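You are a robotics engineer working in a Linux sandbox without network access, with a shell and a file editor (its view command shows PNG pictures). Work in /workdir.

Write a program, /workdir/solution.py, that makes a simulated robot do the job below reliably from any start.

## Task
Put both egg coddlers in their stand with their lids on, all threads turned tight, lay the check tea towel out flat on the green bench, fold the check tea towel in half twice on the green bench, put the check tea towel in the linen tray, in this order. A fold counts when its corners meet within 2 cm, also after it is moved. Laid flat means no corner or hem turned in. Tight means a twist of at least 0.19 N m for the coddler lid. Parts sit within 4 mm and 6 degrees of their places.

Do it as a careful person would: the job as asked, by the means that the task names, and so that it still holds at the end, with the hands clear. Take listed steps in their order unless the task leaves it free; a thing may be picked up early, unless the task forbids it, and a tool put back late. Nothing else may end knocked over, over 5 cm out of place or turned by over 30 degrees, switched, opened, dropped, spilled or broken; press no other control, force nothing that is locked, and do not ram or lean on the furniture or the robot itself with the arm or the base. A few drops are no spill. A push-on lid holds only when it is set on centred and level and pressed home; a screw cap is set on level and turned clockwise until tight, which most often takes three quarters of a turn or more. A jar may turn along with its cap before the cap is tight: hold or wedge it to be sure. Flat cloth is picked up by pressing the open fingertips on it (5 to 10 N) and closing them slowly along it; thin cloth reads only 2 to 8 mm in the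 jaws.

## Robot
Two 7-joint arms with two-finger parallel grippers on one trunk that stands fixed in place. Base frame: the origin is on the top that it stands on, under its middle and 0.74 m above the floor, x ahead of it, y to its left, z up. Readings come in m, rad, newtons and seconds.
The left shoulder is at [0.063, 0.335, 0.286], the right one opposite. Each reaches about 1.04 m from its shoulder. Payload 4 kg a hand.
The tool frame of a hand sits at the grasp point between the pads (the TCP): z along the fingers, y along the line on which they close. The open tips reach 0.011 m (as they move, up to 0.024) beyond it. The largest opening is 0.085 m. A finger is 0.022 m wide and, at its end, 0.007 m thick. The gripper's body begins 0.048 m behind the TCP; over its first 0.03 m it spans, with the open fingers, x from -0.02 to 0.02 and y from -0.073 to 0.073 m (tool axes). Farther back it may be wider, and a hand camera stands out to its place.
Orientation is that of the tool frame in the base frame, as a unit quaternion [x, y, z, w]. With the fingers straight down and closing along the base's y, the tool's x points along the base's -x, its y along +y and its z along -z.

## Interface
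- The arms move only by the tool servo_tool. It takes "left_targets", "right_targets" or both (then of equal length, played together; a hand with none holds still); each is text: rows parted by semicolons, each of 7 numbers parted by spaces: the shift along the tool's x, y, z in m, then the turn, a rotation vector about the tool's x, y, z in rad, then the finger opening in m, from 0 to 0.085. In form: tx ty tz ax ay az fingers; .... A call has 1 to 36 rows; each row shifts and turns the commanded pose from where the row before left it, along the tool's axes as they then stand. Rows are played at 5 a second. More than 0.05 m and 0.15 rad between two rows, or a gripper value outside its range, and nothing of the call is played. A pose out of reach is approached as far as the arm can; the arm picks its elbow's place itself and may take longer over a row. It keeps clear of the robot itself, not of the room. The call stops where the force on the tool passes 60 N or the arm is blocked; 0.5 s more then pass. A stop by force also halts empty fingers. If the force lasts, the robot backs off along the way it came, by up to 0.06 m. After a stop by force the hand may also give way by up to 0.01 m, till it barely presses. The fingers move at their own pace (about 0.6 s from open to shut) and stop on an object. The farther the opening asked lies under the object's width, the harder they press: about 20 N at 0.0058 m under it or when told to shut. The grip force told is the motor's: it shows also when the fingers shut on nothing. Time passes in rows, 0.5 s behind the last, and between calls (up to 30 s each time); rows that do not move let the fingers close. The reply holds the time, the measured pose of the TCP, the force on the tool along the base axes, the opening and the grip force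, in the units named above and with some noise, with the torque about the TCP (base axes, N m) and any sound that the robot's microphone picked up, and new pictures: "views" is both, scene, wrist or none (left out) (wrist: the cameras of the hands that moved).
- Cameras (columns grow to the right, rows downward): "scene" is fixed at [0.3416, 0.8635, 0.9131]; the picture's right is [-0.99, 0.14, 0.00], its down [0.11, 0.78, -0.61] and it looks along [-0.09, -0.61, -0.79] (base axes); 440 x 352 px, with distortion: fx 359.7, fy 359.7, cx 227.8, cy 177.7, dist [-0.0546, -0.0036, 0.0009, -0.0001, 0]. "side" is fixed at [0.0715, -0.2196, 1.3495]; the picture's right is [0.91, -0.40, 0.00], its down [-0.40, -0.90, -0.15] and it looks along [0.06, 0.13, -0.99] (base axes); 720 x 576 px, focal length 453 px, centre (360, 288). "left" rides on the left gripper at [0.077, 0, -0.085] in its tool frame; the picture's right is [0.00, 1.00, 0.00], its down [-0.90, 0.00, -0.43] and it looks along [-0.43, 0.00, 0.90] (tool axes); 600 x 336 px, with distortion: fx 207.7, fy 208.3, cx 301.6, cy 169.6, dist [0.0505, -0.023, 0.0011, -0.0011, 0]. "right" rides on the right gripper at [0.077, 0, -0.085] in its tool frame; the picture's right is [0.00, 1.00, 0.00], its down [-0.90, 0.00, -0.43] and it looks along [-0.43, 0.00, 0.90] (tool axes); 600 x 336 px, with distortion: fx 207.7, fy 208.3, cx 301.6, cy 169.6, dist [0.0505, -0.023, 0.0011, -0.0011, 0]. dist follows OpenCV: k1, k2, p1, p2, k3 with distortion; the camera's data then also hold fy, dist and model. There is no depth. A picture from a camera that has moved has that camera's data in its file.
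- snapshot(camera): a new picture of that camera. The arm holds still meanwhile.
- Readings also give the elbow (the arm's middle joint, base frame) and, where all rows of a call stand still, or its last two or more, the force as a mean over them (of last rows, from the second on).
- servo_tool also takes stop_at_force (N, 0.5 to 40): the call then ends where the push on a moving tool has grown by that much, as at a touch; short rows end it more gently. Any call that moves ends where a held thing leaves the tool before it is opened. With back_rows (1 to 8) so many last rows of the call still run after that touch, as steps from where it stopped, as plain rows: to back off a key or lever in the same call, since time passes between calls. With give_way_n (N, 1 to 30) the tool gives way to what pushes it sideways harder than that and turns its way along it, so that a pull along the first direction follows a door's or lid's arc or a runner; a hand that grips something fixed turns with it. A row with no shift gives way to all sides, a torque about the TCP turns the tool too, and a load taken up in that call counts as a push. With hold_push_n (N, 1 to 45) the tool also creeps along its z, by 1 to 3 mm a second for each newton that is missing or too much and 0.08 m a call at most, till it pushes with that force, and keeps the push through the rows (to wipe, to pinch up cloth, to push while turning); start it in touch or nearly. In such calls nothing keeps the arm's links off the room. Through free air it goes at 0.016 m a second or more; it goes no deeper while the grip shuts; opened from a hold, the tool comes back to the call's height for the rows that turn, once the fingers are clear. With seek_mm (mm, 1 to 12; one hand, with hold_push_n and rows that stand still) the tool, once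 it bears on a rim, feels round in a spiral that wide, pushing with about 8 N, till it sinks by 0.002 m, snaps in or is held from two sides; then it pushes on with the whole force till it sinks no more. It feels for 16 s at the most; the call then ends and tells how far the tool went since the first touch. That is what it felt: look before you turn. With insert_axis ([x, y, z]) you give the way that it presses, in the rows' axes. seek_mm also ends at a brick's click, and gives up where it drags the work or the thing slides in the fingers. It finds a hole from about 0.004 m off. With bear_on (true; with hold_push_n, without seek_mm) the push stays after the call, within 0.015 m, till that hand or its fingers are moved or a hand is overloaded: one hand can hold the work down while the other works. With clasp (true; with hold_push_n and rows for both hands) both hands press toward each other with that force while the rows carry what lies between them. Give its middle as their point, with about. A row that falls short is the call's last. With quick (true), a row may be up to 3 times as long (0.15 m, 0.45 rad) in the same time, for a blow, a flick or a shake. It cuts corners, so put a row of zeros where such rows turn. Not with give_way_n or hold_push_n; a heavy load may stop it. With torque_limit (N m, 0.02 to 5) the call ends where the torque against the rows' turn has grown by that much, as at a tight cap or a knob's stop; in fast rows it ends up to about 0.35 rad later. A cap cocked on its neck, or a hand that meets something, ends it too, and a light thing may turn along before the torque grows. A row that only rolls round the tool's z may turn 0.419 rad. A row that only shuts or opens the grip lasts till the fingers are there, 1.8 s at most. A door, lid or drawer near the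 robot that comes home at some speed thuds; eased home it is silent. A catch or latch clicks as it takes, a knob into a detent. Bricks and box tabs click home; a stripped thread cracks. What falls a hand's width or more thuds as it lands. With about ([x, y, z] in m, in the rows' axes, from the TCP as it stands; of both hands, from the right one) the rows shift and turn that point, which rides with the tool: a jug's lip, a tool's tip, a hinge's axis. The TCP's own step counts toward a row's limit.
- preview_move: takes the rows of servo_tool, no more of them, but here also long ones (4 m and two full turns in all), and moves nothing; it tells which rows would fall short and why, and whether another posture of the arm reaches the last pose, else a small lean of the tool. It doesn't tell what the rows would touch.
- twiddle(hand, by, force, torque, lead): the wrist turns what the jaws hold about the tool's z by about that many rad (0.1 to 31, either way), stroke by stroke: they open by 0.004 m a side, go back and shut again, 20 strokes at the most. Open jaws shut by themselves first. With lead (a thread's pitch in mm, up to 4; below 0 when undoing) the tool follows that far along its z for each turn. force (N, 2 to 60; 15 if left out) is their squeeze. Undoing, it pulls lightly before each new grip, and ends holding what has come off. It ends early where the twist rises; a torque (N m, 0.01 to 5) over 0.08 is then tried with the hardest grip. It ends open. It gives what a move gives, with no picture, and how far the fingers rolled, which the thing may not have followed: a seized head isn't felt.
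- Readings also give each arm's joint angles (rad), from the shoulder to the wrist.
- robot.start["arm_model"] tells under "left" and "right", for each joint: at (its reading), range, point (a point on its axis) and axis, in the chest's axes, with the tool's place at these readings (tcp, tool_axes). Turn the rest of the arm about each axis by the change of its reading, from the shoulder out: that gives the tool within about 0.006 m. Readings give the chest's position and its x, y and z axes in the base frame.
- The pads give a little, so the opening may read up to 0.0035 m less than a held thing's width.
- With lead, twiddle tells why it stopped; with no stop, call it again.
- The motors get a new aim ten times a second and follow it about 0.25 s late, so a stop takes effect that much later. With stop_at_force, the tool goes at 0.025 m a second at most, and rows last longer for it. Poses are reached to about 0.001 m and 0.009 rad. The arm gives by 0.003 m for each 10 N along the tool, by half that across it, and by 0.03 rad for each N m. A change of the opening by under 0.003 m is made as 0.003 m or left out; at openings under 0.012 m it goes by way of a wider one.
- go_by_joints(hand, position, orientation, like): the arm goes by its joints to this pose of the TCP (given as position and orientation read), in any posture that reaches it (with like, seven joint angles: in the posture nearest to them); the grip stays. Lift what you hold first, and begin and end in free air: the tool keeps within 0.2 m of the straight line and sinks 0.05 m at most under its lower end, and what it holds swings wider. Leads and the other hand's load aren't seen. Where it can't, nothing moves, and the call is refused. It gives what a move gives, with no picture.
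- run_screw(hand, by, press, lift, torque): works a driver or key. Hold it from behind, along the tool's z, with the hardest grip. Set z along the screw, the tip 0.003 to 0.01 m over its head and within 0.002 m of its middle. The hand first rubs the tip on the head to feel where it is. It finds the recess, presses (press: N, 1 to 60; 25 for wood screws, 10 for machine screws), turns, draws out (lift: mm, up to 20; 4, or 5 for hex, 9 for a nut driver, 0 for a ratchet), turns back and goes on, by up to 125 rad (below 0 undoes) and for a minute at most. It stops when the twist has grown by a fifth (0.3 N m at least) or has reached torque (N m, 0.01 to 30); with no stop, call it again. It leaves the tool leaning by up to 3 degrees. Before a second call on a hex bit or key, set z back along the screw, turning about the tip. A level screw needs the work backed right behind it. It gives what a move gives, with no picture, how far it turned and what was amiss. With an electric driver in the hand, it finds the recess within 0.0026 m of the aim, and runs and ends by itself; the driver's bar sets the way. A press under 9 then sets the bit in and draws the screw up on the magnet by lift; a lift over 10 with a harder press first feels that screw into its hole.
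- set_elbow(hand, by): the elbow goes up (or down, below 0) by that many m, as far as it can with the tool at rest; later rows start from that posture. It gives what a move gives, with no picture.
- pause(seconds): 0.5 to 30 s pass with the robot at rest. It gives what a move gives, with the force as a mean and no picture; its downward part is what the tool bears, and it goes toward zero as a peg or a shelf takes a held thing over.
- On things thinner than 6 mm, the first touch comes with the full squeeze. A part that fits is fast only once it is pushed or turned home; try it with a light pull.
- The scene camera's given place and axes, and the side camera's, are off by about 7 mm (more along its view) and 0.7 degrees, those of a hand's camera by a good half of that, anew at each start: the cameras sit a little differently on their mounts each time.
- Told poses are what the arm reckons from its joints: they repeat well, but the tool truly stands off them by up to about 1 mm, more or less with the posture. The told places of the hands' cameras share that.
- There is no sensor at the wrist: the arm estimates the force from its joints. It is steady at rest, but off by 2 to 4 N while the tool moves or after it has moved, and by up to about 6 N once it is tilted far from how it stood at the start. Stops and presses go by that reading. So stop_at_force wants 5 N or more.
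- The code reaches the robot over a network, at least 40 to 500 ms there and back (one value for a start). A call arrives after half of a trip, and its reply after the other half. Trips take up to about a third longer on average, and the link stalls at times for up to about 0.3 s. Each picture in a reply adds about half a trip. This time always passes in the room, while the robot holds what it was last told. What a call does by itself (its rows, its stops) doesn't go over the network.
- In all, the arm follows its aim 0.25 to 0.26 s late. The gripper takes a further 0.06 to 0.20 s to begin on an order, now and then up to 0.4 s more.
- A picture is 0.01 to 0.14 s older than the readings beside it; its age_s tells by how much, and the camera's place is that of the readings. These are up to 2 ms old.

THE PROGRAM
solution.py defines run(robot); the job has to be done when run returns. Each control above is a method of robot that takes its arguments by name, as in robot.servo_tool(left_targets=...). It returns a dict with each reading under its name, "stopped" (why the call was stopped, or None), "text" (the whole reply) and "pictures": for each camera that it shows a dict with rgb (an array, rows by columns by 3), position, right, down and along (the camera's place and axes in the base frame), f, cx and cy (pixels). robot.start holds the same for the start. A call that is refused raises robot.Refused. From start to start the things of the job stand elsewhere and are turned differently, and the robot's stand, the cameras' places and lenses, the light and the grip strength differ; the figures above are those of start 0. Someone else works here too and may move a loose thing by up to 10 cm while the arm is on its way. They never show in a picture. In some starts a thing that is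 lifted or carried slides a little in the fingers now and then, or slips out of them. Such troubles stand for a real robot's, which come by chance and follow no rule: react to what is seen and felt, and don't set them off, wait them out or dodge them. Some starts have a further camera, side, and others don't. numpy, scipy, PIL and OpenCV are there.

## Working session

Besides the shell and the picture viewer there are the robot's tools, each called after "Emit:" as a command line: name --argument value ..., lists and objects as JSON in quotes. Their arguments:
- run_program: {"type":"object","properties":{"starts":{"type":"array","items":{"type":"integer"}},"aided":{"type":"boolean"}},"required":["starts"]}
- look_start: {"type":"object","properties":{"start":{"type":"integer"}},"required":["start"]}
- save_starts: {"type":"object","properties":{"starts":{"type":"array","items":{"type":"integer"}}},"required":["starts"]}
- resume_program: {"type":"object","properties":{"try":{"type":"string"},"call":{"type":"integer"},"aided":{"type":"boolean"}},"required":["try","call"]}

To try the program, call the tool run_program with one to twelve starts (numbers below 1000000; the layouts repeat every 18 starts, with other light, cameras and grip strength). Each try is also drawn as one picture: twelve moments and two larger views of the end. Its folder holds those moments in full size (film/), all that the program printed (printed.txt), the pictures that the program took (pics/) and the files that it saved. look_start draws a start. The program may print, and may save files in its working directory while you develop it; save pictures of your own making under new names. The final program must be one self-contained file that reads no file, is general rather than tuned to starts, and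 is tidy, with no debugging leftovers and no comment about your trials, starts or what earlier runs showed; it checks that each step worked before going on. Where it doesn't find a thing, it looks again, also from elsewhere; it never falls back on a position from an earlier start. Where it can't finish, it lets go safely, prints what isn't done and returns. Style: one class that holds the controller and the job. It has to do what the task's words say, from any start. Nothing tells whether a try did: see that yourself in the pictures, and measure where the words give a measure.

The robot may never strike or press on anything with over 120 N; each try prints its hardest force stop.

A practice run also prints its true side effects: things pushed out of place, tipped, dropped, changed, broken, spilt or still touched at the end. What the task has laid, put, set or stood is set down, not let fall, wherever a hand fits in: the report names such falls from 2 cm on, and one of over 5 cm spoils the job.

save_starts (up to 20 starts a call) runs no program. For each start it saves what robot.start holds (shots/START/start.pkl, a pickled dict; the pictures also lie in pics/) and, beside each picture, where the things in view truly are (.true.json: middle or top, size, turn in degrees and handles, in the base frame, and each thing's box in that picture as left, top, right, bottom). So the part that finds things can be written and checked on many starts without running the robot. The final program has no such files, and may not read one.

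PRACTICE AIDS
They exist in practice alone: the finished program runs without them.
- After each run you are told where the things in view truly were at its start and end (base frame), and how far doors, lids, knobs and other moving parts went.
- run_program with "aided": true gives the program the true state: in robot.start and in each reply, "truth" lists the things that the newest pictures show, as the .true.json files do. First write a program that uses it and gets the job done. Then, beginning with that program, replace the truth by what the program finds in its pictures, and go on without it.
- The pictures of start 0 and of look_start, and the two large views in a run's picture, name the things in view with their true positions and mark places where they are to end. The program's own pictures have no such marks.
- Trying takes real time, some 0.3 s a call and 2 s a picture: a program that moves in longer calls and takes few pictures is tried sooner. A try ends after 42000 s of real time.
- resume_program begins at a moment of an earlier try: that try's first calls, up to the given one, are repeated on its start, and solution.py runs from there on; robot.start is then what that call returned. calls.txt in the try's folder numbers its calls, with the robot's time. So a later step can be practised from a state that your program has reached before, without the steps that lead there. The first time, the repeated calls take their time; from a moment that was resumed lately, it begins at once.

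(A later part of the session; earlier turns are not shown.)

```bash
cd /workdir && cat src/50_towel.py src/90_run.py
```

```text
    # ------------------------------------------------------------------ the tray

    def view(self, height=0.43):
        """Pictures from both hands above the work, with the towel mapped from them."""
        middle = np.clip(self.lane, -0.06, 0.06)
        x = 0.31 if height > 0.35 else max(0.31, self.bench["front"] - 0.2)
        self.travel_both({hand: stance((x, middle + side * 0.14), height, 0, 0.17)
                          for hand, side in zip(HANDS, (1, -1))}, 0.042)
        pictures = [self.look(hand) for hand in HANDS]
        for picture in pictures:
            self.hide(picture, self.settled)
        self.map_towel(pictures)
        return pictures

    def see_tray(self):
        for height in (0.43, 0.3):
            for tray in sorted(self.search("tray", self.view(height), 2), key=lambda tray: -tray["score"]):
                if tray["score"] > (0.43 if height > 0.35 else 0.36):
                    self.things = self.settled + [tray]
                    return tray
        raise RuntimeError("the tray cannot be found")

    def plan_slide(self, tray, at, turn):
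        """The route to a grip on the tray's wall, and the path on which the hand then slides it."""
        states = np.vstack([np.r_[tray["at"], 0], np.r_[(tray["at"] + at) / 2, turn / 2], np.r_[at, turn]])
        states[1, 0] = max(states[1, 0], min(states[:, 0].max(), 0.29))
        states = np.vstack([states[0], blend(states[:-1], states[1:], 4).reshape(-1, 3)])
        yaws = tray["yaw"] + states[:, 2]
        for tilt in (0, -0.25, 0.25, -0.5, 0.5):
            slides = []
            for quarter in range(4):
                out = heading(yaws + quarter * np.pi / 2)
                wall = states[:, :2] + (TRAY[quarter % 2] - 0.0035) * out
                for flip in (-1, 1):
                    slides.append(stance(wall, 0.015 + 0.011 * abs(np.sin(tilt)), bearing(flip * leftward(out)), tilt))
            slides = np.array(slides)
            slides[..., 3] = np.unwrap(slides[..., 3])
            slides[..., :3] -= TIP * tool_axes(slides)[..., 2]
            there = self.routes("right", self.pose("right"), slides[:, 0], 0.14)
            slides[..., 3] += there[:, -1, 3:4] - slides[:, :1, 3]
            room = self.slack("right", np.hstack([there, slides]), 0.03, (tray,))
            merit = 0.02 + 0.005 * (np.arange(8) // 2 % 2) - 0.006 * abs(self.twist("right", slides)).max(1)
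            best = np.argmax(np.minimum(room, 0.012) + (room > 0.005) * merit)
            if room[best] > 0.002:
                return there[best], slides[best]
        return None

    def slide_tray(self, at, yaw, play=0.012):
        """Slide the tray along the bench by its wall, till it is seen to stand at this place."""
        for _ in range(5):
            tray = self.see_tray()
            turn = wrap(2 * (yaw - tray["yaw"])) / 2
            if norm(tray["at"] - at) < play and abs(turn) < 7 * play:
                return tray
            self.park("left")
            plan = self.planned("right", lambda: self.plan_slide(tray, at, turn))
            if plan is None:
                raise RuntimeError("no grip on the tray is in reach")
            route, slide = plan
            self.go("right", np.vstack([route[:-5], raised(slide[0], 0.035)]), grip=0.03)
            if not self.move("right", slide[0], step=0.012, stop_at_force=12) and self.fingers("right", 0) > 0.003:
                self.note("tray", "right")
                self.tray_home = self.tray_home or dict(tray)
                self.play(self.paced({"right": slide}, 0.02, ease=True))
            self.fingers("right", 0.022)
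            self.move("right", raised(self.pose("right"), 0.07))
        raise RuntimeError("the tray does not go where it should")

    def beside_stand(self, ys, wide, deep, skew=0.0):
        """How far the stand is from a strip that begins this deep, at each of these ys, and runs over the front edge."""
        posts = np.array([cylinder for thing in self.settled for cylinder in self.cylinders(thing)])
        away = posts[:, :2] - np.stack(np.broadcast_arrays(self.bench["front"] - deep, ys), -1)[:, None]
        outside = np.maximum([-away @ heading(skew), abs(away @ leftward(heading(skew))) - wide / 2], 0)
        return (np.hypot(*outside) - posts[:, 2]).min(1)

    def clear_lane(self):
        """Choose the strip along the front edge on which the towel is spread, and part tray and towel."""
        lanes, right = np.arange(-0.25, 0.15, 0.005), self.bench["right"]
        beside = lanes - LONG / 2 - 0.03 - TRAY[1]
        room = np.minimum(self.beside_stand(lanes, LONG, SHORT + 0.015), (beside - right - 0.03) / 2)
        best = np.argmax(np.minimum(room, 0.02) - 0.05 * abs(lanes))
        self.lane = lanes[best]
        tray = self.see_tray()
        if np.sum(self.inside_tray(tray, self.cloth) > 0.012) > 10:
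            self.fetch()
            return
        if self.points(tray)[:, 1].max() > self.lane - LONG / 2 - 0.025:
            y = np.clip(right + 0.09, beside[best] - 0.03, beside[best])
            self.slide_tray(np.array([self.bench["front"] - 0.15, y]), 0, 0.02)
        self.lane_clear = True

    @staticmethod
    def inside_tray(tray, places):
        """How far these places lie inside the tray's outer edge."""
        axes = heading(tray["yaw"] + np.array([0, np.pi / 2]))
        return (TRAY - abs((places - tray["at"]) @ axes.T)).min(-1)

    # ------------------------------------------------------------------ the towel

    def middle(self, wide, deep):
        """The most central y for a strip of this size between the tray and the stand."""
        ys = np.linspace(self.lane - max(LONG - wide, 0) / 2, max(self.lane, 0), 50)
        return ys[np.argmax(np.minimum(self.beside_stand(ys, wide, deep), 0.02) - 0.05 * abs(ys - ys[-1]))]

    def over_edge(self, length, apart, end, y):
        """Stations that let cloth of this length hang, then draw it in over the bench's front edge."""
        front, high = self.bench["front"], length + 0.025
        return np.array([(x, y, z, 0, apart) for x, z in (
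            (front - 0.15, high), (front + 0.045, high - 0.01), (front + 0.06, high / 2), (front + 0.045, 0.073),
            (front - 0.02, 0.048), (end + 0.03, 0.028), (end, 0.02), (end, 0.005))])

    def draw_in(self, apart):
        """Stations that lay the towel out behind an edge that is held this far apart.

        When spreading has stalled, the trailing end is first drawn right over the bench's edge, which opens it.
        """
        front, length = self.bench["front"], (SHORT if apart > SHORT else LONG) - BITE
        wide = max(apart + 0.03, SHORT)
        for end in np.linspace(max(front - 0.02 - length, 0.18), front - SHORT + 0.02, 6):
            y = self.middle(wide, front - end + BITE)
            if y > self.lane - 0.01 and self.beside_stand(np.array([y]), wide, front - end + BITE)[0] > 0.01:
                break
        stations = self.over_edge(length, apart, end, y)
        if self.stalled() > 1 and apart < SHORT:
            return np.vstack([stations[:6], stations[5] + (0, 0, 0.2, 0, 0), stations])
        return stations

    def lay_away(self, apart):
        """Stations that lay the towel out away from the robot, till the held hem hangs over the front edge."""
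        front, end = self.bench["front"], max(self.bench["front"] + 0.035, 0.52)
        return np.array([(x, self.lane, z, 0, apart) for x, z in (
            (max(front - 0.335, 0.18), 0.31), (front - 0.235, 0.26), (front - 0.115, 0.17), (end - 0.065, 0.075),
            (end - 0.005, 0.04), (end, 0.01))])

    def draw_out(self, places, closings, way):
        """Hang the towel from two places, stretch it and lay it that way. False if they are out of reach."""
        paths = self.plan_pair(places, closings, way(norm(places[0] - places[1])))
        if paths and self.hang(paths, stretch=True):
            self.lay(way(self.apart() - 0.003))
        return bool(paths)

    def shake_out(self):
        """Draw out a towel that shows no hem by two places far apart, rather on its free far side."""
        depth = ndimage.distance_transform_edt(self.towel["cloth"]) * FINE
        ring = self.towel["origin"] + FINE * np.argwhere(abs(depth - min(0.028, depth.max() / 2)) < FINE)
        ring = ring[np.min([norm(ring - base) for base in self.base.values()], 0) > 0.22]
        ways = heading(self.chance.uniform(-1.2, 1.2, (12, 1)) + np.array([1, -1]) * self.chance.uniform(1, np.pi / 2))
        pairs = ring[np.argmax(ways @ ring.T, -1)] if len(ring) else []
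        for places in sorted(pairs, key=lambda pair: -norm(pair[0] - pair[1])):
            line = places[0] - places[1]
            if norm(line) > 0.1 and self.draw_out(places, [leftward(unit(line))] * 2, self.draw_in):
                return
        self.fetch()

    def hem_grips(self, hem, corners):
        """Where to pinch a hem near its two ends, and the ways into the cloth there."""
        places, inwards = [], []
        for piece, corner, sense in zip((hem[9::-1], hem[-10:]), corners, (-1, 1)):
            onward = unit(piece[-2] - piece[0])
            inward = sense * leftward(onward)
            place = piece[-3] + (BITE - 0.001) * inward
            beyond = self.extent(place - 0.01 * inward, onward) - 0.018 if corner else 0
            places.append(place + (beyond - self.misses % 3 * (0.006 if corner else 0.02)) * onward)
            inwards.append(inward)
        return np.array(places), np.array(inwards)

    def stalled(self):
        """How many of the last two draws laid the towel away, which should have left it flat."""
        return sum(kind == "away" for kind, *_ in self.draws[-2:])

    def options(self):
        """Ways to draw the towel out by one of its hems, the most promising first, and rather not those just tried.

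        A hem that is drawn in ends up rolled. So a whole long one is laid away, to hang free over the edge.
        """
        options = []
        for hem, corners in self.hems():
            facing, length = self.station(hem[[0, -1]])[3:]
            whole, near = all(corners) and length > LONG - 0.055, abs(facing) < 0.5
            merit = length + 0.02 * sum(corners) - 0.12 * near + self.chance.uniform(0, 0.03 + 0.03 * self.misses)
            merit += 0.07 * self.stalled() * (SHORT - 0.06 < length < SHORT + 0.02 and abs(abs(facing) - np.pi / 2) < 0.5)
            for kind, bonus, possible in (("away", 0.14, whole and abs(facing) > 1.1), ("in", 0.02, abs(facing) < 2),
                                          ("flipped", 0, abs(facing) > 1.1)):
                repeats = self.stalled() if kind == "away" else sum(
                    kind == done and abs(wrap(facing - way)) < 0.4 and abs(length - size) < 0.02
                    for done, way, size in self.draws[-8:])
                if possible and length > 0.165:
                    options.append((merit + bonus - 0.1 * repeats, (kind, facing, length), hem, corners))
        return [option[1:] for option in sorted(options, key=lambda option: -option[0])]

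    def pull_in(self):
        """Pull a towel that lies flat, but hangs over the front edge, onto the bench. False if it does not."""
        corners = self.outline()
        near, front = corners[[3, 0]], self.bench["front"]
        along = unit(near[0] - near[1])
        if (corners[1:3, 0].max() < front - 0.01 or near[:, 0].max() < front - SHORT - 0.005 or along[1] < 0.96
                or abs(norm(near[0] - near[1]) - LONG) > 0.03):
            return False
        for inset in (0.03, 0.05, 0.08):
            places = near + np.outer((-inset, inset), along) - 0.03 * leftward(along)
            goals = np.array([(front - SHORT + 0.007, self.lane + side * (LONG / 2 - inset + 0.002)) for side in (1, -1)])
            if self.drag(places, goals, 11):
                return True
        return False

    def spread(self):
        """Do what brings the towel a step nearer to lying flat."""
        self.pulls = self.pulls + 1 if self.pulls < 2 and self.pull_in() else 0
        if self.pulls:
            return
        for draw, hem, corners in self.options():
            places, inwards = self.hem_grips(hem, corners)
            order = 1 if draw[0] == "in" else -1
            self.note("sides: ACT hem %d c%d %s %s %s" % (100 * draw[2] + 2, sum(corners), hem[0], hem[-1], draw[0]))
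            if self.draw_out(places[::order], inwards[::order], self.lay_away if draw[0] == "away" else self.draw_in):
                self.draws += [draw] * (not self.misses)
                return
        self.shake_out()

    def fold_once(self):
        """Lift the towel by its middle line, and draw it in askew so that one half trails on the other."""
        corners = self.outline()
        ends = (corners[[0, 1]] + corners[[3, 2]]) / 2
        along = unit(ends[1] - ends[0])
        places = ends + np.outer((1, -1), (0.02 + 0.004 * self.misses) * along)
        end = self.bench["front"] + JUT - SHORT / 2 * np.sin(SKEW) - (LONG / 2 - 0.021) * np.cos(SKEW)
        ys = np.linspace(max(-0.045, self.lane - 0.06), self.lane - 0.06, 30)
        y = ys[np.argmax(np.minimum(self.beside_stand(ys, SHORT, self.bench["front"] - end + 0.02, SKEW), 0.05))]
        stations = self.over_edge(LONG / 2, norm(places[1] - places[0]), end, y)
        stations[:, 1] += (stations[:, 0] - end) * np.tan(SKEW)
        stations[:, 3] = SKEW * np.clip(np.arange(len(stations)) / 2 - 0.5, 0, 1)
        for order in (-1, 1) if ends[0, 1] > -0.02 else (1, -1):
            if paths := self.plan_pair(places[::order], [leftward(along)] * 2, stations):
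                if self.hang(paths, push=18):
                    self.lay(stations)
                return
        self.shake_out()

    def bring_to_edge(self, wide, skew, jut, aside=0.0):
        """Slide the folded towel till it lies this askew, with its far right corner this far over the bench's edge."""
        aim, span = self.bench["front"] + jut, np.array([[1], [-1]]) * 0.37 * wide
        for _ in range(4):
            corners = self.outline()
            near = corners[[3, 0]]
            along = unit(unit(corners[1] - corners[0]) - leftward(unit(near[0] - near[1])))
            far = near.mean(0) + LONG / 2 * along
            off = far[0] + wide / 2 * along[1] * (skew > 0) - aim
            self.note("sides: off %.4f skew %.3f" % (off, bearing(along)))
            if abs(off) < 0.007 and abs(bearing(along) - skew) < 0.08 and not aside:
                return corners
            middle = far - (jut + 0.025) * along
            goal = aim - wide / 2 * np.sin(skew) - (jut + 0.025) * np.cos(skew), middle[1] + aside
            if not self.drag(middle + span * leftward(along), goal + span * leftward(heading(skew)), 20, 3):
                break
            aside = 0.0
            self.view(0.28)
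        raise RuntimeError("the folded towel does not go to the bench's edge")

    def turning_over(self, corners, last, splay):
        """Paths on which the hands take the towel's right side over to its left one, like a page.

        The hands end leaning to the left by last, and they lean apart by splay on the way.
        """
        along = unit(corners[1] - corners[0] + corners[2] - corners[3])
        shares = np.array([0, 0.04, 0.2, 0.5, 0.8, 0.97, 1])
        heights = (0, 0.025, 0.065, 0.085, 0.055, 0.025, 0.011)
        tips = {}
        for hand, (start, end), aside, short, turn, rolls in (
                ("left", corners[[0, 3]], 0.021, 0.017, -np.pi, (0, -0.05, 0, 0.1, 0.25, 0.3, 0.3)),
                ("right", corners[[1, 2]], -0.013, 0.033, 0, (SLANT, 0.95, 0.65, 0.25, -last / 3, -last, -last))):
            start = start + aside * along + 0.028 * leftward(along)
            end = end + aside * along - short * leftward(along)
            way = stance(start + np.outer(shares, end - start), heights, bearing(along) + turn,
                         -splay * np.minimum(3 * shares, 1))
            way[:, 5] = rolls
            tips[hand] = np.vstack([way[0], *blend(way[:-1], way[1:], 2)])
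        return {hand: self.lean(hand, tips[hand], tips[other][:, :2]) for hand, other in (HANDS, HANDS[::-1])}

    def plan_turn_over(self, corners):
        plans = [self.turning_over(corners, last, splay) for last in (0.3, 0.15) for splay in (0.05, 0.1, 0.15, 0.2)]
        rooms = [min(self.leeway({hand: path[part] for hand, path in paths.items()}, 0.03, self.find("tray"))
                     for part in (slice(7), slice(6, None))) for paths in plans]
        self.note("sides: plans %s" % np.round(rooms, 3))
        return plans[np.argmax(np.minimum(rooms, 0.012))] if max(rooms) > 0 else None

    def fold_again(self):
        """Take both layers at the jutting corner and at the first fold, and turn the right half over the left."""
        corners = self.bring_to_edge(SHORT, SKEW, JUT)
        paths = self.plan_turn_over(corners)
        if not paths:
            for aside in (-0.02, 0.02, -0.04, 0.04, -0.07):
                if self.plan_turn_over(corners + (0, aside)):
                    self.bring_to_edge(SHORT, SKEW, JUT, aside)
                    return
            raise RuntimeError("the towel's corners are out of reach")
        self.margin = self.checks()[0]
        self.hover(paths, 0.042)
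        self.nip("right", paths["right"][0])
        self.lift_elbows()
        self.pinch({"left": paths["left"]}, 0.042, 13, -leftward(heading(paths["left"][0, 3])), 0.003)
        if self.pinching():
            self.together({hand: path[1:7] for hand, path in paths.items()})
            self.lift_elbows()
            self.together({hand: path[7:] for hand, path in paths.items()})
            self.note("turned over")
        self.release()

    def corners_meet(self):
        """Whether the top half lies smooth and covers the other, by how its pattern lies to the second fold."""
        lines, turn, strength = self.checks()
        over = (self.margin + lines - (SHORT - PITCH) / 2) % PITCH - PITCH / 2
        self.note("sides: meet %.4f %.4f %.2f" % (0.25 * turn, 1.2 * over, strength))
        return strength > 0.27 and np.hypot(0.25 * turn, 1.2 * over) < 0.017

    def plan_stow(self, corners, tray):
        """Paths on which the hands lift the folded towel by its jutting corners and lay it in the tray."""
        y, apart = corners[1:3, 1].mean(), corners[2, 1] - corners[1, 1] - 0.06
        skew, yaw = bearing(corners[1] - corners[0] + corners[2] - corners[3]), wrap(2 * tray["yaw"]) / 2
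        stations = [(self.bench["front"] + ahead, y, z, 0, apart) for ahead, z in (
            (0.022, 0), (0.016, 0.05), (-0.03, 0.15), (-0.09, 0.24))]
        stations += [(*(tray["at"] + ahead * heading(yaw)), z, yaw - skew, apart) for ahead, z in (
            (-0.145, 0.24), (-0.125, 0.205), (-0.06, 0.16), (0.025, 0.1), (0.075, 0.05), (0.088, 0.02))]
        paths = {hand: self.share_of(hand, np.array(stations), side * 0.45, [SLANT, 0.95] + [0.6] * 8)
                 for hand, side in zip(HANDS, (-1, 1))}
        return paths if self.leeway(paths, 0.01, (*self.find("tray"), tray)) > 0 else None

    def stow(self):
        """Take the folded towel by its jutting corners, and lay it in the tray."""
        corners = self.bring_to_edge(SHORT / 2, 0, 0.033)
        paths = self.plan_stow(corners, self.see_tray())
        if not paths:
            self.slide_tray(np.array([self.bench["front"] - 0.12, corners[:, 1].min() - TRAY[1] - 0.05]), 0, 0.02)
            self.lane_clear = False
            return
        self.hover(paths, 0.03)
        self.lane_clear = False
        for hand in HANDS[::-1]:
            self.nip(hand, paths[hand][0])
        if self.pinching():
            self.together({hand: path[1:13] for hand, path in paths.items()})
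            self.note("lifted")
            self.together({hand: path[13:] for hand, path in paths.items()})
            self.note("laid")
        self.release()

    def towel_step(self):
        """Look at the towel, and do the next thing that it needs. Returns False if there is nothing left to do.

        folds counts the folds since it lay flat. What does not come out cleanly is spread out anew.
        """
        if self.folds is None:
            if not self.lane_clear:
                self.clear_lane()
                return True
            self.view()
            if len(self.cloth) == 0:
                raise RuntimeError("the towel cannot be found")
            if self.measures(LONG, SHORT, 0.0125):
                self.folds, self.margin, self.draws, self.pulls = 1, None, [], 0
                self.fold_once()
            else:
                self.spread()
            return True
        if self.folds == 2 and (depths := self.inside_tray(self.see_tray(), self.cloth)).max() > 0.01:
            self.folds, self.lane_clear = None, False
            return not (depths.min() > -0.005 and self.measures(SHORT / 2 + 0.01, LONG / 2, 0.028, 0.05))
        self.view(0.28)
        if self.measures(SHORT, LONG / 2, 0.012, splay=0.008):
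            self.fold_again()
        elif (self.margin is not None and self.measures(SHORT / 2, LONG / 2, 0.02, 0.06)
              and (self.folds == 2 or self.corners_meet())):
            self.folds = 2
            self.stow()
        else:
            self.folds = None
        return True

    def do_towel(self):
        troubles = 0
        for _ in range(70):
            try:
                if not self.towel_step():
                    return
            except RuntimeError as trouble:
                print(f"Trying again: {trouble}.")
                self.put_cloth_down()
                troubles += 1
                if troubles % 3 == 0:
                    self.folds, self.lane_clear = None, False
        raise RuntimeError("the towel keeps going wrong")

    def return_tray(self):
        if self.tray_home:
            self.slide_tray(self.tray_home["at"], self.tray_home["yaw"])

    # ------------------------------------------------------------------ the job

    def run(self):
        steps = [(self.get_ready, "looking round"), (self.do_coddlers, "closing the coddlers and standing them in their stand"),
                 (self.do_towel, "spreading and folding the towel and putting it in the tray"),
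                 (self.return_tray, "putting the tray back")]
        try:
            while steps:
                steps[0][0]()
                steps.pop(0)
        except RuntimeError as trouble:
            print(f"Stopped, because {trouble}. Not done: {'; '.join(what for _, what in steps)}.")
        for hand in HANDS:
            try:
                self.park(hand)
            except RuntimeError as trouble:
                print(f"The {hand} hand stays where it is: {trouble}.")


def run(robot):
    Job(robot).run()
```

```bash
cd /workdir && cat dev/ed.py dev/devbase.py dev/y1.py dev/y3.py; cat dev/end.py dev/s1.py
```

```text
def sub(p,a,b):
    s=open(p).read(); assert s.count(a)==1,(p,a,s.count(a)); open(p,'w').write(s.replace(a,b))
def between(p,a,b,new):
    s=open(p).read(); i=s.index(a); k=s.index(b,i) if b else len(s); open(p,'w').write(s[:i]+new+s[k:])
H,M,K,D,S,C,T,R=('/workdir/src/%s.py'%n for n in '00_head 10_motion 20_camera 30_coddlers 40_seeing 45_cloth 50_towel 90_run'.split())

# ======================= DEV =======================
import builtins, pickle, traceback, re
np.set_printoptions(precision=4, suppress=True, linewidth=200)
_log=open('log.txt','w')
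def log(*a): builtins.print(*a,file=_log,flush=True)
_said=[]
def print(*a):
    log('PRINT',*a)
    if a not in _said: builtins.print(*[str(x)[:70] for x in a])
    _said.append(a)
    if _said.count(a)>5: raise SystemError('limit')
class DevJob(Job):
    def __init__(s,robot):
        s.truth=robot.start.get('truth'); s.npic=0; s.ncall=0
        Job.__init__(s,robot)
        s.layout=None
    def call(s,control,**a):
        r=Job.call(s,control,**a); s.ncall+=1
        if r.get('truth'):
            names={t['name'] for t in r['truth']}
            s.truth=r['truth']+[t for t in (s.truth or []) if t['name'] not in names]
        if re.search('short|could not|reach|thud|sound|heard',r.get('text','').split('truth')[0][:1500]): log('  [%d] TEXT'%s.ncall,[l[:200] for l in r['text'].split('\n') if re.search('short|could not|reach|thud|sound|heard',l)][:2])
        if r.get('stopped'): log('  [%d] stopped:'%s.ncall,r['stopped'][:110])
        return r
    def true(s,name): return [t for t in s.truth or [] if t['name']==name]
    def look(s,hand,tag=''):
        p=Job.look(s,hand); s.npic+=1
        q={k:v for k,v in p.items() if k in('rgb','position','right','down','along','f','fy','cx','cy','dist','hand','gap','angles','gaps')}
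        q['truth']=s.truth; q['tag']=tag; q['pose']=s.pose(hand); q['call']=s.ncall
        pickle.dump(q,open('look%03d.pkl'%s.npic,'wb')); return p
    def note(s,tag,hand='left'):
        r=s.now; p=s.pose(hand); extra=''
        if s.truth and s.true('egg coddler'):
            a,b=[min(s.true(n),key=lambda t:norm(np.array(t['centre'][:2])-p[:2])) for n in('egg coddler','coddler lid')]
            extra='jar %s %s lid %s tilt %s rel %d'%(a['centre'],a.get('tilt'),b['centre'],b.get('tilt'),(a['yaw']-b['yaw'])%360)
        log('[%d] %.0fs'%(s.ncall,r['time_s']),tag,p,'gap',r[hand+'_finger_gap'],r[hand+'_grip_force'],'F',r[hand+'_wrist_force'],'Mz',r[hand+'_moment'][2],extra)
    def errors(s,things):
        out=[]
        for t in things:
            n={'jar':'egg coddler','coddler':'egg coddler','lid':'coddler lid','stand':'coddler stand','tray':'dry tray'}[t['kind']]
            c=[np.array((u.get('centre') or u['top'])[:2]) for u in s.true(n)]
            if c: out.append('%s %s (%.2f)'%(t['kind'],np.round(1000*min((t['at']-x for x in c),key=norm),1),t.get('score',0)))
        return ' '.join(out)
    def locate(s,thing,picture,*a):
        try: Job.locate(s,thing,picture,*a)
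        finally: log('  [%d] locate pic %d'%(s.ncall,s.npic),s.errors([dict(thing,score=s.fit(dict(thing),[picture]))]))
    def sort_out(s,pictures):
        Job.sort_out(s,pictures); log('[%d] survey'%s.ncall,s.bench,s.errors(s.things))
    def calibrate(s,pictures):
        r=Job.calibrate(s,pictures); log('calibrated',r,len(pictures),s.mount[pictures[0]['hand']]*1000); return r
    def main(s): pass
def run(robot):
    job=Experiment(robot)
    try: job.main()
    except Exception: log(traceback.format_exc()); builtins.print('FAILED',traceback.format_exc()[-100:])
class Towel(DevJob):
    LIMIT=99
    def know(s):
        K={'egg coddler':'jar','coddler lid':'lid','coddler stand':'stand','dry tray':'tray'}
        s.things=[dict(kind=K[t['name']],at=np.array((t.get('centre') or t['top'])[:2]),z=0.0,yaw=np.radians(t['yaw']+90)) for t in s.truth if t['name'] in K]
        s.settled=[t for t in s.things if t['kind']!='tray']
    def state(s):
        t=s.true('check tea towel')
        if not t: return ''
        t=t[0]; c=np.array(t['own_corners'])
        return '%s open %s top %s'%(str(np.round(1000*c).astype(int).tolist()).replace(', ',','),t.get('lies_open'),t.get('top_z'))
    def scene(s,tag):
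        r=s.call('snapshot',camera='scene'); s.nsc=getattr(s,'nsc',0)+1
        cv2.imwrite('sc%02d_%s.png'%(s.nsc,tag),r['pictures']['scene']['rgb'][:,:,::-1])
    def note(s,tag,hand='left'):
        if not s.towel: return DevJob.note(s,tag,hand)
        if tag[:4] in('room','side'): return log('  ',tag)
        log('[%d] %.0fs'%(s.ncall,s.now['time_s']),tag,*['%s %.4f F%s'%(s.pose(h).round(3),s.gap(h),np.round(s.now[h+'_wrist_force'])) for h in HANDS])
    def view(s,height=0.43):
        p=Job.view(s,height); log('[%d] %.0fs VIEW pics %d'%(s.ncall,s.now['time_s'],s.npic),s.state())
        pickle.dump(dict(bench=s.bench,mount=s.mount,settled=s.settled,lane=s.lane,tray_home=s.tray_home),open('state.pkl','wb')); return p
    def hems(s):
        h=Job.hems(s); log('   hems',[(int(100*norm(r[0]-r[-1])+2),int(c[0]),int(c[1])) for r,c in h])
        s.rounds=getattr(s,'rounds',0)+1
        if s.rounds>s.LIMIT: raise SystemError('limit')
        return h
    def shake_out(s): log('  ACT shake'); Job.shake_out(s)
    def drag(s,*a): log('  ACT drag'); return Job.drag(s,*a)
    def fold_once(s): log('  ACT fold1'); Job.fold_once(s)
    def fold_again(s): log('  ACT fold2'); Job.fold_again(s)
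    def fetch(s): log('  ACT fetch'); Job.fetch(s)
    def stow(s): log('  ACT stow'); Job.stow(s)
    def lay(s,p): s.note('hang'); s.scene('hang'); return Job.lay(s,p)
    def unwind(s,h,p): log('   unwind',h); Job.unwind(s,h,p)
    def see_tray(s):
        t=Job.see_tray(s); u=s.true('dry tray'); log('   tray',t['at'],np.degrees(wrap(2*t['yaw'])/2).round(1),s.errors([t]),u and (u[0]['yaw']+180)%180-90); return t
    def clear_lane(s): Job.clear_lane(s); log('lane',s.lane,s.bench)
class Experiment(Towel):
    LIMIT=22
    def fold_again(s):
        s.n2=getattr(s,'n2',0)+1
        if s.n2>3: raise SystemError('limit')
        Towel.fold_again(s)
    def release(s):
        if s.folds==2: s.scene('rel'); log('   before release',s.state())
        Towel.release(s)
    def nip(s,hand,pose):
        Towel.nip(s,hand,pose); s.look(hand,'nip'); log('   nip pic',s.npic,s.state())
    def main(s):
        s.run(); log('END',s.now['time_s'],s.state())
import re,glob,sys,json,numpy as np,itertools
for d in sorted(glob.glob('/workdir/runs/%s_start*'%sys.argv[1])):
    t=open(d+'/log.txt').read(); m=re.findall(r'END (\S+) (\[\[.*?\]\])',t)
    if m:
        c=np.array(json.loads(m[-1][1])); print(d[-3:],m[-1][0],'3D',int(max(np.linalg.norm(a-b) for a,b in itertools.combinations(c,2))),'2D',int(max(np.linalg.norm((a-b)[:2]) for a,b in itertools.combinations(c,2))),c.tolist())
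import re,glob,sys,json,numpy as np,itertools
def spread(s):
    c=np.array(json.loads(s)); return int(max(np.linalg.norm(a-b) for a,b in itertools.combinations(c,2)))
for d in sorted(glob.glob('/workdir/runs/%s_start*'%sys.argv[1])):
    if sys.argv[2:] and d.split('start')[1] not in sys.argv[2:]: continue
    txt=open(d+'/log.txt').read(); o=[]
    for part in txt.split('VIEW pics')[1:]:
        op=re.search(r'open (\S+)',part); acts=re.findall(r'ACT (.*)',part)
        if not acts: continue
        a=acts[-1]; m=re.match(r'hem (\d+) c(\d) \[(.*?)\] \[(.*?)\]',a)
        if m:
            p,q=np.array(m[3].split(),float),np.array(m[4].split(),float); l=p-q; f=np.degrees(np.arctan2(l[1],l[0]))-90; f=(f+180)%360-180
            a='%s%sc%s@%d'%('AWAY' if 'away' in a or '  away' in part else 'F' if 'flipped' in a else '',m[1],m[2],f)+('' if 'laid' in part else '!')
        elif a=='shake' and 'laid' not in part: a+='!'
        if 'stow' in acts[0]: a='stow(%d)'%spread(re.search(r'\[\[.*?\]\]',part)[0])+'+'.join(['']+acts[1:])
        elif len(acts)>1 and not m: a='+'.join(acts)
        o.append('%s>%s'%(op[1].replace('0.','.') if op else '',a))
    print(d[-3:],*o)
```

```bash
cd /workdir && cat dev/slides.py; for r in 036 037 038 039; do python3 dev/slides.py $r; done 2>&1 | cut -c1-220 | tail -n 50; cat dev/f3.py
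```

```text
import pickle,glob,sys,numpy as np
exec(open('/workdir/src/00_head.py').read())
for d in sorted(glob.glob('/workdir/runs/%s_start*'%sys.argv[1])):
    out=[]
    for f in sorted(glob.glob(d+'/look*.pkl'))[10:45]:
        q=pickle.load(open(f,'rb'))
        if q['hand']!='left' or not .018<q['gaps']['left']<.0245 or not q['truth']: continue
        p=q['pose']; A=tool_axes(p)
        l=min([t for t in q['truth'] if t['name']=='coddler lid'],key=lambda t:norm(np.array(t['centre'])-p[:3]))
        pad=p[:3]+(tip_reach(.0236)-.009)*A[:,2]; o=np.array(l['centre'])-pad
        out.append('%s t%d g%.1f'%(np.int32(np.round(1000*np.array([o[:2]@heading(p[3]),o[:2]@leftward(heading(p[3])),o[2]]))).tolist(),l['tilt'],1000*q['gaps']['left']))
    print(d[-3:],' | '.join(out))
199 [-1, 0, -7] t0 g23.8 | [0, 0, -7] t0 g23.8 | [7, 0, -18] t0 g21.5
200 [-1, 1, -7] t4 g23.6 | [0, 0, -8] t1 g23.6 | [1, 0, -11] t0 g23.6 | [1, 0, -8] t0 g24.0
202 [2, 0, -7] t0 g23.6 | [1, 0, -11] t0 g23.9 | [0, 0, -7] t1 g23.9 | [0, 1, -10] t0 g23.6
203 [1, 0, -7] t1 g24.1 | [0, 0, -7] t1 g23.7 | [0, 0, -7] t0 g23.7 | [-1, 0, -7] t0 g23.7
204 [1, 0, -7] t0 g23.5 | [0, 0, -7] t0 g23.5 | [0, 0, -7] t0 g24.0 | [0, 0, -6] t0 g23.5
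205 [1, 0, -6] t0 g23.6 | [0, 0, -7] t1 g24.0 | [1, 0, -8] t0 g23.6 | [0, 0, -7] t0 g23.6
206 [1, 0, -7] t0 g23.6 | [0, -1, -9] t1 g23.6 | [0, 0, -6] t3 g23.6 | [-1, 0, -7] t0 g23.6
209 [0, 0, -8] t0 g23.9 | [0, -1, -7] t1 g23.6 | [0, 0, -7] t0 g23.6 | [-1, 0, -7] t0 g23.9
210 [-1, 0, -7] t0 g23.5 | [-3, -1, -9] t0 g23.5 | [-1, 1, -8] t1 g23.5 | [0, -1, -10] t0 g23.5
212 [0, 0, -7] t1 g23.7 | [-2, 1, -7] t0 g23.7 | [-1, 0, -7] t0 g23.7 | [-1, 1, -7] t1 g23.7
214 [0, 0, -8] t0 g23.5 | [-1, 1, -8] t1 g23.5 | [1, 0, -6] t1 g23.5 | [1, 0, -8] t1 g24.0
215 [-1, 0, -7] t0 g23.7 | [-2, 0, -8] t0 g23.7 | [0, 0, -8] t0 g24.0 | [-1, 0, -8] t0 g24.0
216 [1, -1, -7] t0 g23.7 | [0, 0, -11] t0 g24.1 | [-1, 0, -10] t0 g24.1 | [0, 1, -10] t0 g23.7
217 [-1, 0, -7] t0 g23.5 | [0, 0, -15] t2 g22.4 | [0, -1, -7] t0 g23.5 | [-1, 0, -10] t1 g23.5 | [-1, 0, -7] t1 g23.5
219 [1, 0, -6] t0 g23.6 | [0, 1, -10] t1 g23.6 | [0, 0, -7] t3 g23.6 | [-1, 0, -8] t0 g23.6
222 [0, -1, -7] t0 g23.7 | [-1, 0, -7] t0 g23.7 | [0, 0, -7] t0 g23.7 | [1, 1, -7] t0 g23.7
223 [1, 1, -5] t4 g23.4 | [-1, 0, -6] t0 g23.4 | [-1, 0, -8] t1 g24.1 | [7, 0, -8] t1 g23.4 | [5, 0, -7] t0 g23.4
225 [-1, 0, -7] t1 g23.8 | [-1, 0, -6] t0 g24.2 | [-1, 1, -10] t0 g23.8 | [0, 0, -8] t0 g24.2
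226 [0, -1, -7] t0 g23.5 | [-1, 1, -8] t1 g23.5 | [0, -2, -7] t0 g24.0 | [0, 1, -7] t1 g23.5
227 [1, 2, -7] t0 g23.6 | [0, -1, -6] t1 g23.9 | [1, 1, -7] t1 g23.6 | [-7, 0, -14] t6 g23.2
229 [-1, 0, -8] t1 g24.0 | [-1, 1, -6] t0 g23.6 | [0, 0, -12] t0 g23.6 | [-1, 0, -7] t1 g23.6
230 [0, 0, -7] t0 g23.8 | [0, 0, -8] t1 g24.1 | [0, -1, -5] t5 g23.8 | [0, 1, -7] t0 g24.1
231 [0, 0, -7] t0 g24.0 | [1, 0, -10] t1 g24.0 | [1, -1, -7] t0 g23.6 | [1, 0, -9] t0 g24.0
233 [0, 1, -7] t0 g23.8 | [1, 0, -8] t1 g23.8 | [-1, 0, -6] t0 g23.8 | [1, 0, -8] t0 g23.8
235 [0, 0, -6] t1 g23.6 | [-1, 0, -8] t0 g23.6 | [0, 0, -10] t0 g23.6 | [0, 0, -7] t0 g24.0
236 [0, 1, -7] t0 g23.7 | [-1, 0, -8] t1 g23.7 | [2, -1, -11] t0 g23.7 | [0, 0, -7] t0 g23.7
237 [1, 0, -7] t0 g24.1 | [1, 1, -10] t0 g23.5 | [0, 0, -7] t0 g23.5 | [0, 0, -8] t1 g23.5
238 [1, 0, -7] t3 g23.7 | [-1, 0, -11] t0 g24.0 | [2, -1, -7] t0 g23.7 | [0, 0, -10] t1 g24.0
239 [0, 0, -8] t1 g23.7 | [-6, 0, -15] t6 g22.8 | [0, 1, -8] t1 g23.7 | [-1, 1, -7] t5 g23.7
240 [1, 0, -7] t0 g23.6 | [-1, 0, -8] t0 g23.6 | [1, 0, -8] t0 g23.9 | [0, 0, -7] t0 g23.6
242 [1, 0, -8] t0 g24.0 | [0, 0, -11] t0 g24.0 | [1, 0, -7] t0 g23.6 | [-1, 0, -8] t0 g24.0
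244 [0, 0, -7] t1 g23.5 | [1, 0, -7] t1 g23.5 | [0, 0, -8] t0 g24.1 | [1, 0, -8] t1 g23.5
247 [0, 0, -7] t0 g23.9 | [-1, 0, -7] t0 g23.5 | [1, 0, -11] t4 g23.5 | [0, 0, -8] t1 g23.9
248 [1, -1, -6] t4 g23.5 | [0, -1, -7] t1 g23.5 | [0, 1, -9] t0 g23.5 | [1, -1, -7] t0 g23.5 | [0, 0, -9] t1 g23.5
249 [-2, -1, -8] t6 g23.6 | [0, 0, -10] t0 g24.0 | [1, 0, -7] t1 g24.0 | [1, 0, -10] t1 g23.6
251 [1, 0, -7] t0 g23.5 | [-1, 0, -7] t0 g23.5 | [0, 0, -8] t0 g23.5 | [1, 1, -7] t1 g24.0
252 [0, 0, -15] t0 g22.6 | [1, 1, -11] t0 g24.2 | [1, 1, -10] t0 g24.2 | [0, 0, -10] t0 g24.2
255 [1, 2, -8] t0 g23.7 | [0, 0, -11] t0 g23.7 | [0, -1, -7] t1 g23.7 | [0, -2, -7] t1 g23.7
258 [1, 1, -7] t0 g23.5 | [-1, 0, -7] t0 g23.5 | [1, -1, -7] t0 g23.9 | [0, 0, -8] t0 g23.5
259 [1, 0, -7] t0 g23.6 | [0, 1, -7] t1 g23.6 | [0, 0, -7] t0 g23.6 | [8, 0, -7] t1 g23.6 | [0, 0, -6] t0 g23.6
261 [-1, -1, -7] t4 g23.6 | [0, 1, -8] t1 g23.6 | [0, 0, -10] t0 g23.6 | [0, 0, -7] t1 g24.0
262 [0, 0, -6] t1 g23.9 | [0, 0, -7] t1 g23.7 | [1, 0, -7] t0 g23.7 | [-1, -1, -7] t0 g23.9
263 [1, 0, -7] t0 g24.0 | [0, 0, -8] t1 g23.7 | [-1, 0, -7] t0 g23.7 | [-1, 0, -7] t1 g24.0
264 [0, 0, -8] t1 g23.8 | [-2, 1, -10] t1 g24.1 | [-1, 1, -11] t0 g23.8
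265 [2, -1, -8] t1 g23.7 | [-1, 0, -7] t2 g23.7 | [1, 0, -10] t0 g23.7 | [1, 0, -7] t2 g23.7
266 [1, 0, -7] t0 g23.8 | [0, 0, -8] t0 g23.8 | [0, 0, -6] t0 g23.8 | [-1, 0, -7] t1 g23.8
268 [0, 0, -7] t0 g24.1 | [-1, 0, -8] t1 g23.5 | [0, 0, -7] t0 g24.1 | [0, 0, -7] t1 g24.1
269 [1, 0, -8] t0 g23.5 | [0, 0, -7] t0 g24.1 | [1, 0, -8] t1 g23.5 | [0, 0, -7] t0 g23.5
"""flat states: true worst corner tuck vs the measures"""
import re,glob,sys,json,numpy as np
R=[]
for run in sys.argv[1:]:
  for d in sorted(glob.glob('/workdir/runs/%s_start*'%run)):
    for m in re.finditer(r'VIEW pics (\d+) (\[\[.*?\]\]) open (\S+) top (\S+)\n   sides \[(.*?)\] stray (\S+)\n(.*)',open(d+'/log.txt').read()):
        ex=np.array(m[5].split(),float); c=np.array(json.loads(m[2]),float)
        if float(m[3])<.96 or abs(ex).max()>.016: continue
        t=[]
        for i in range(4):
            e=c[i-1,:2]+c[i-3,:2]-c[i-2,:2]; inw=c[i-2,:2]-e; t.append(np.linalg.norm(c[i,:2]-c[i-2,:2]))
        sides=sorted(np.linalg.norm(c[i,:2]-c[i-1,:2]) for i in range(4))
        R.append((float(m[6]),d[-3:],m[1],int(315-sides[0]),int(433-sides[2]),int(535-min(t)),int(c[:,2].max()),int(1000*abs(ex).max()),'OK' if 'fold1' in m[7] else ''))
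print('stray run pic | short,long,diag lack | zmax | side err')
L=['%.1f %s:%s %d,%d,%d z%d e%d %s'%(1000*r[0],*r[1:]) for r in sorted(R) if r[0]<.02]
for i in range(0,len(L),4): print(''.join(x.ljust(36) for x in L[i:i+4]))
```

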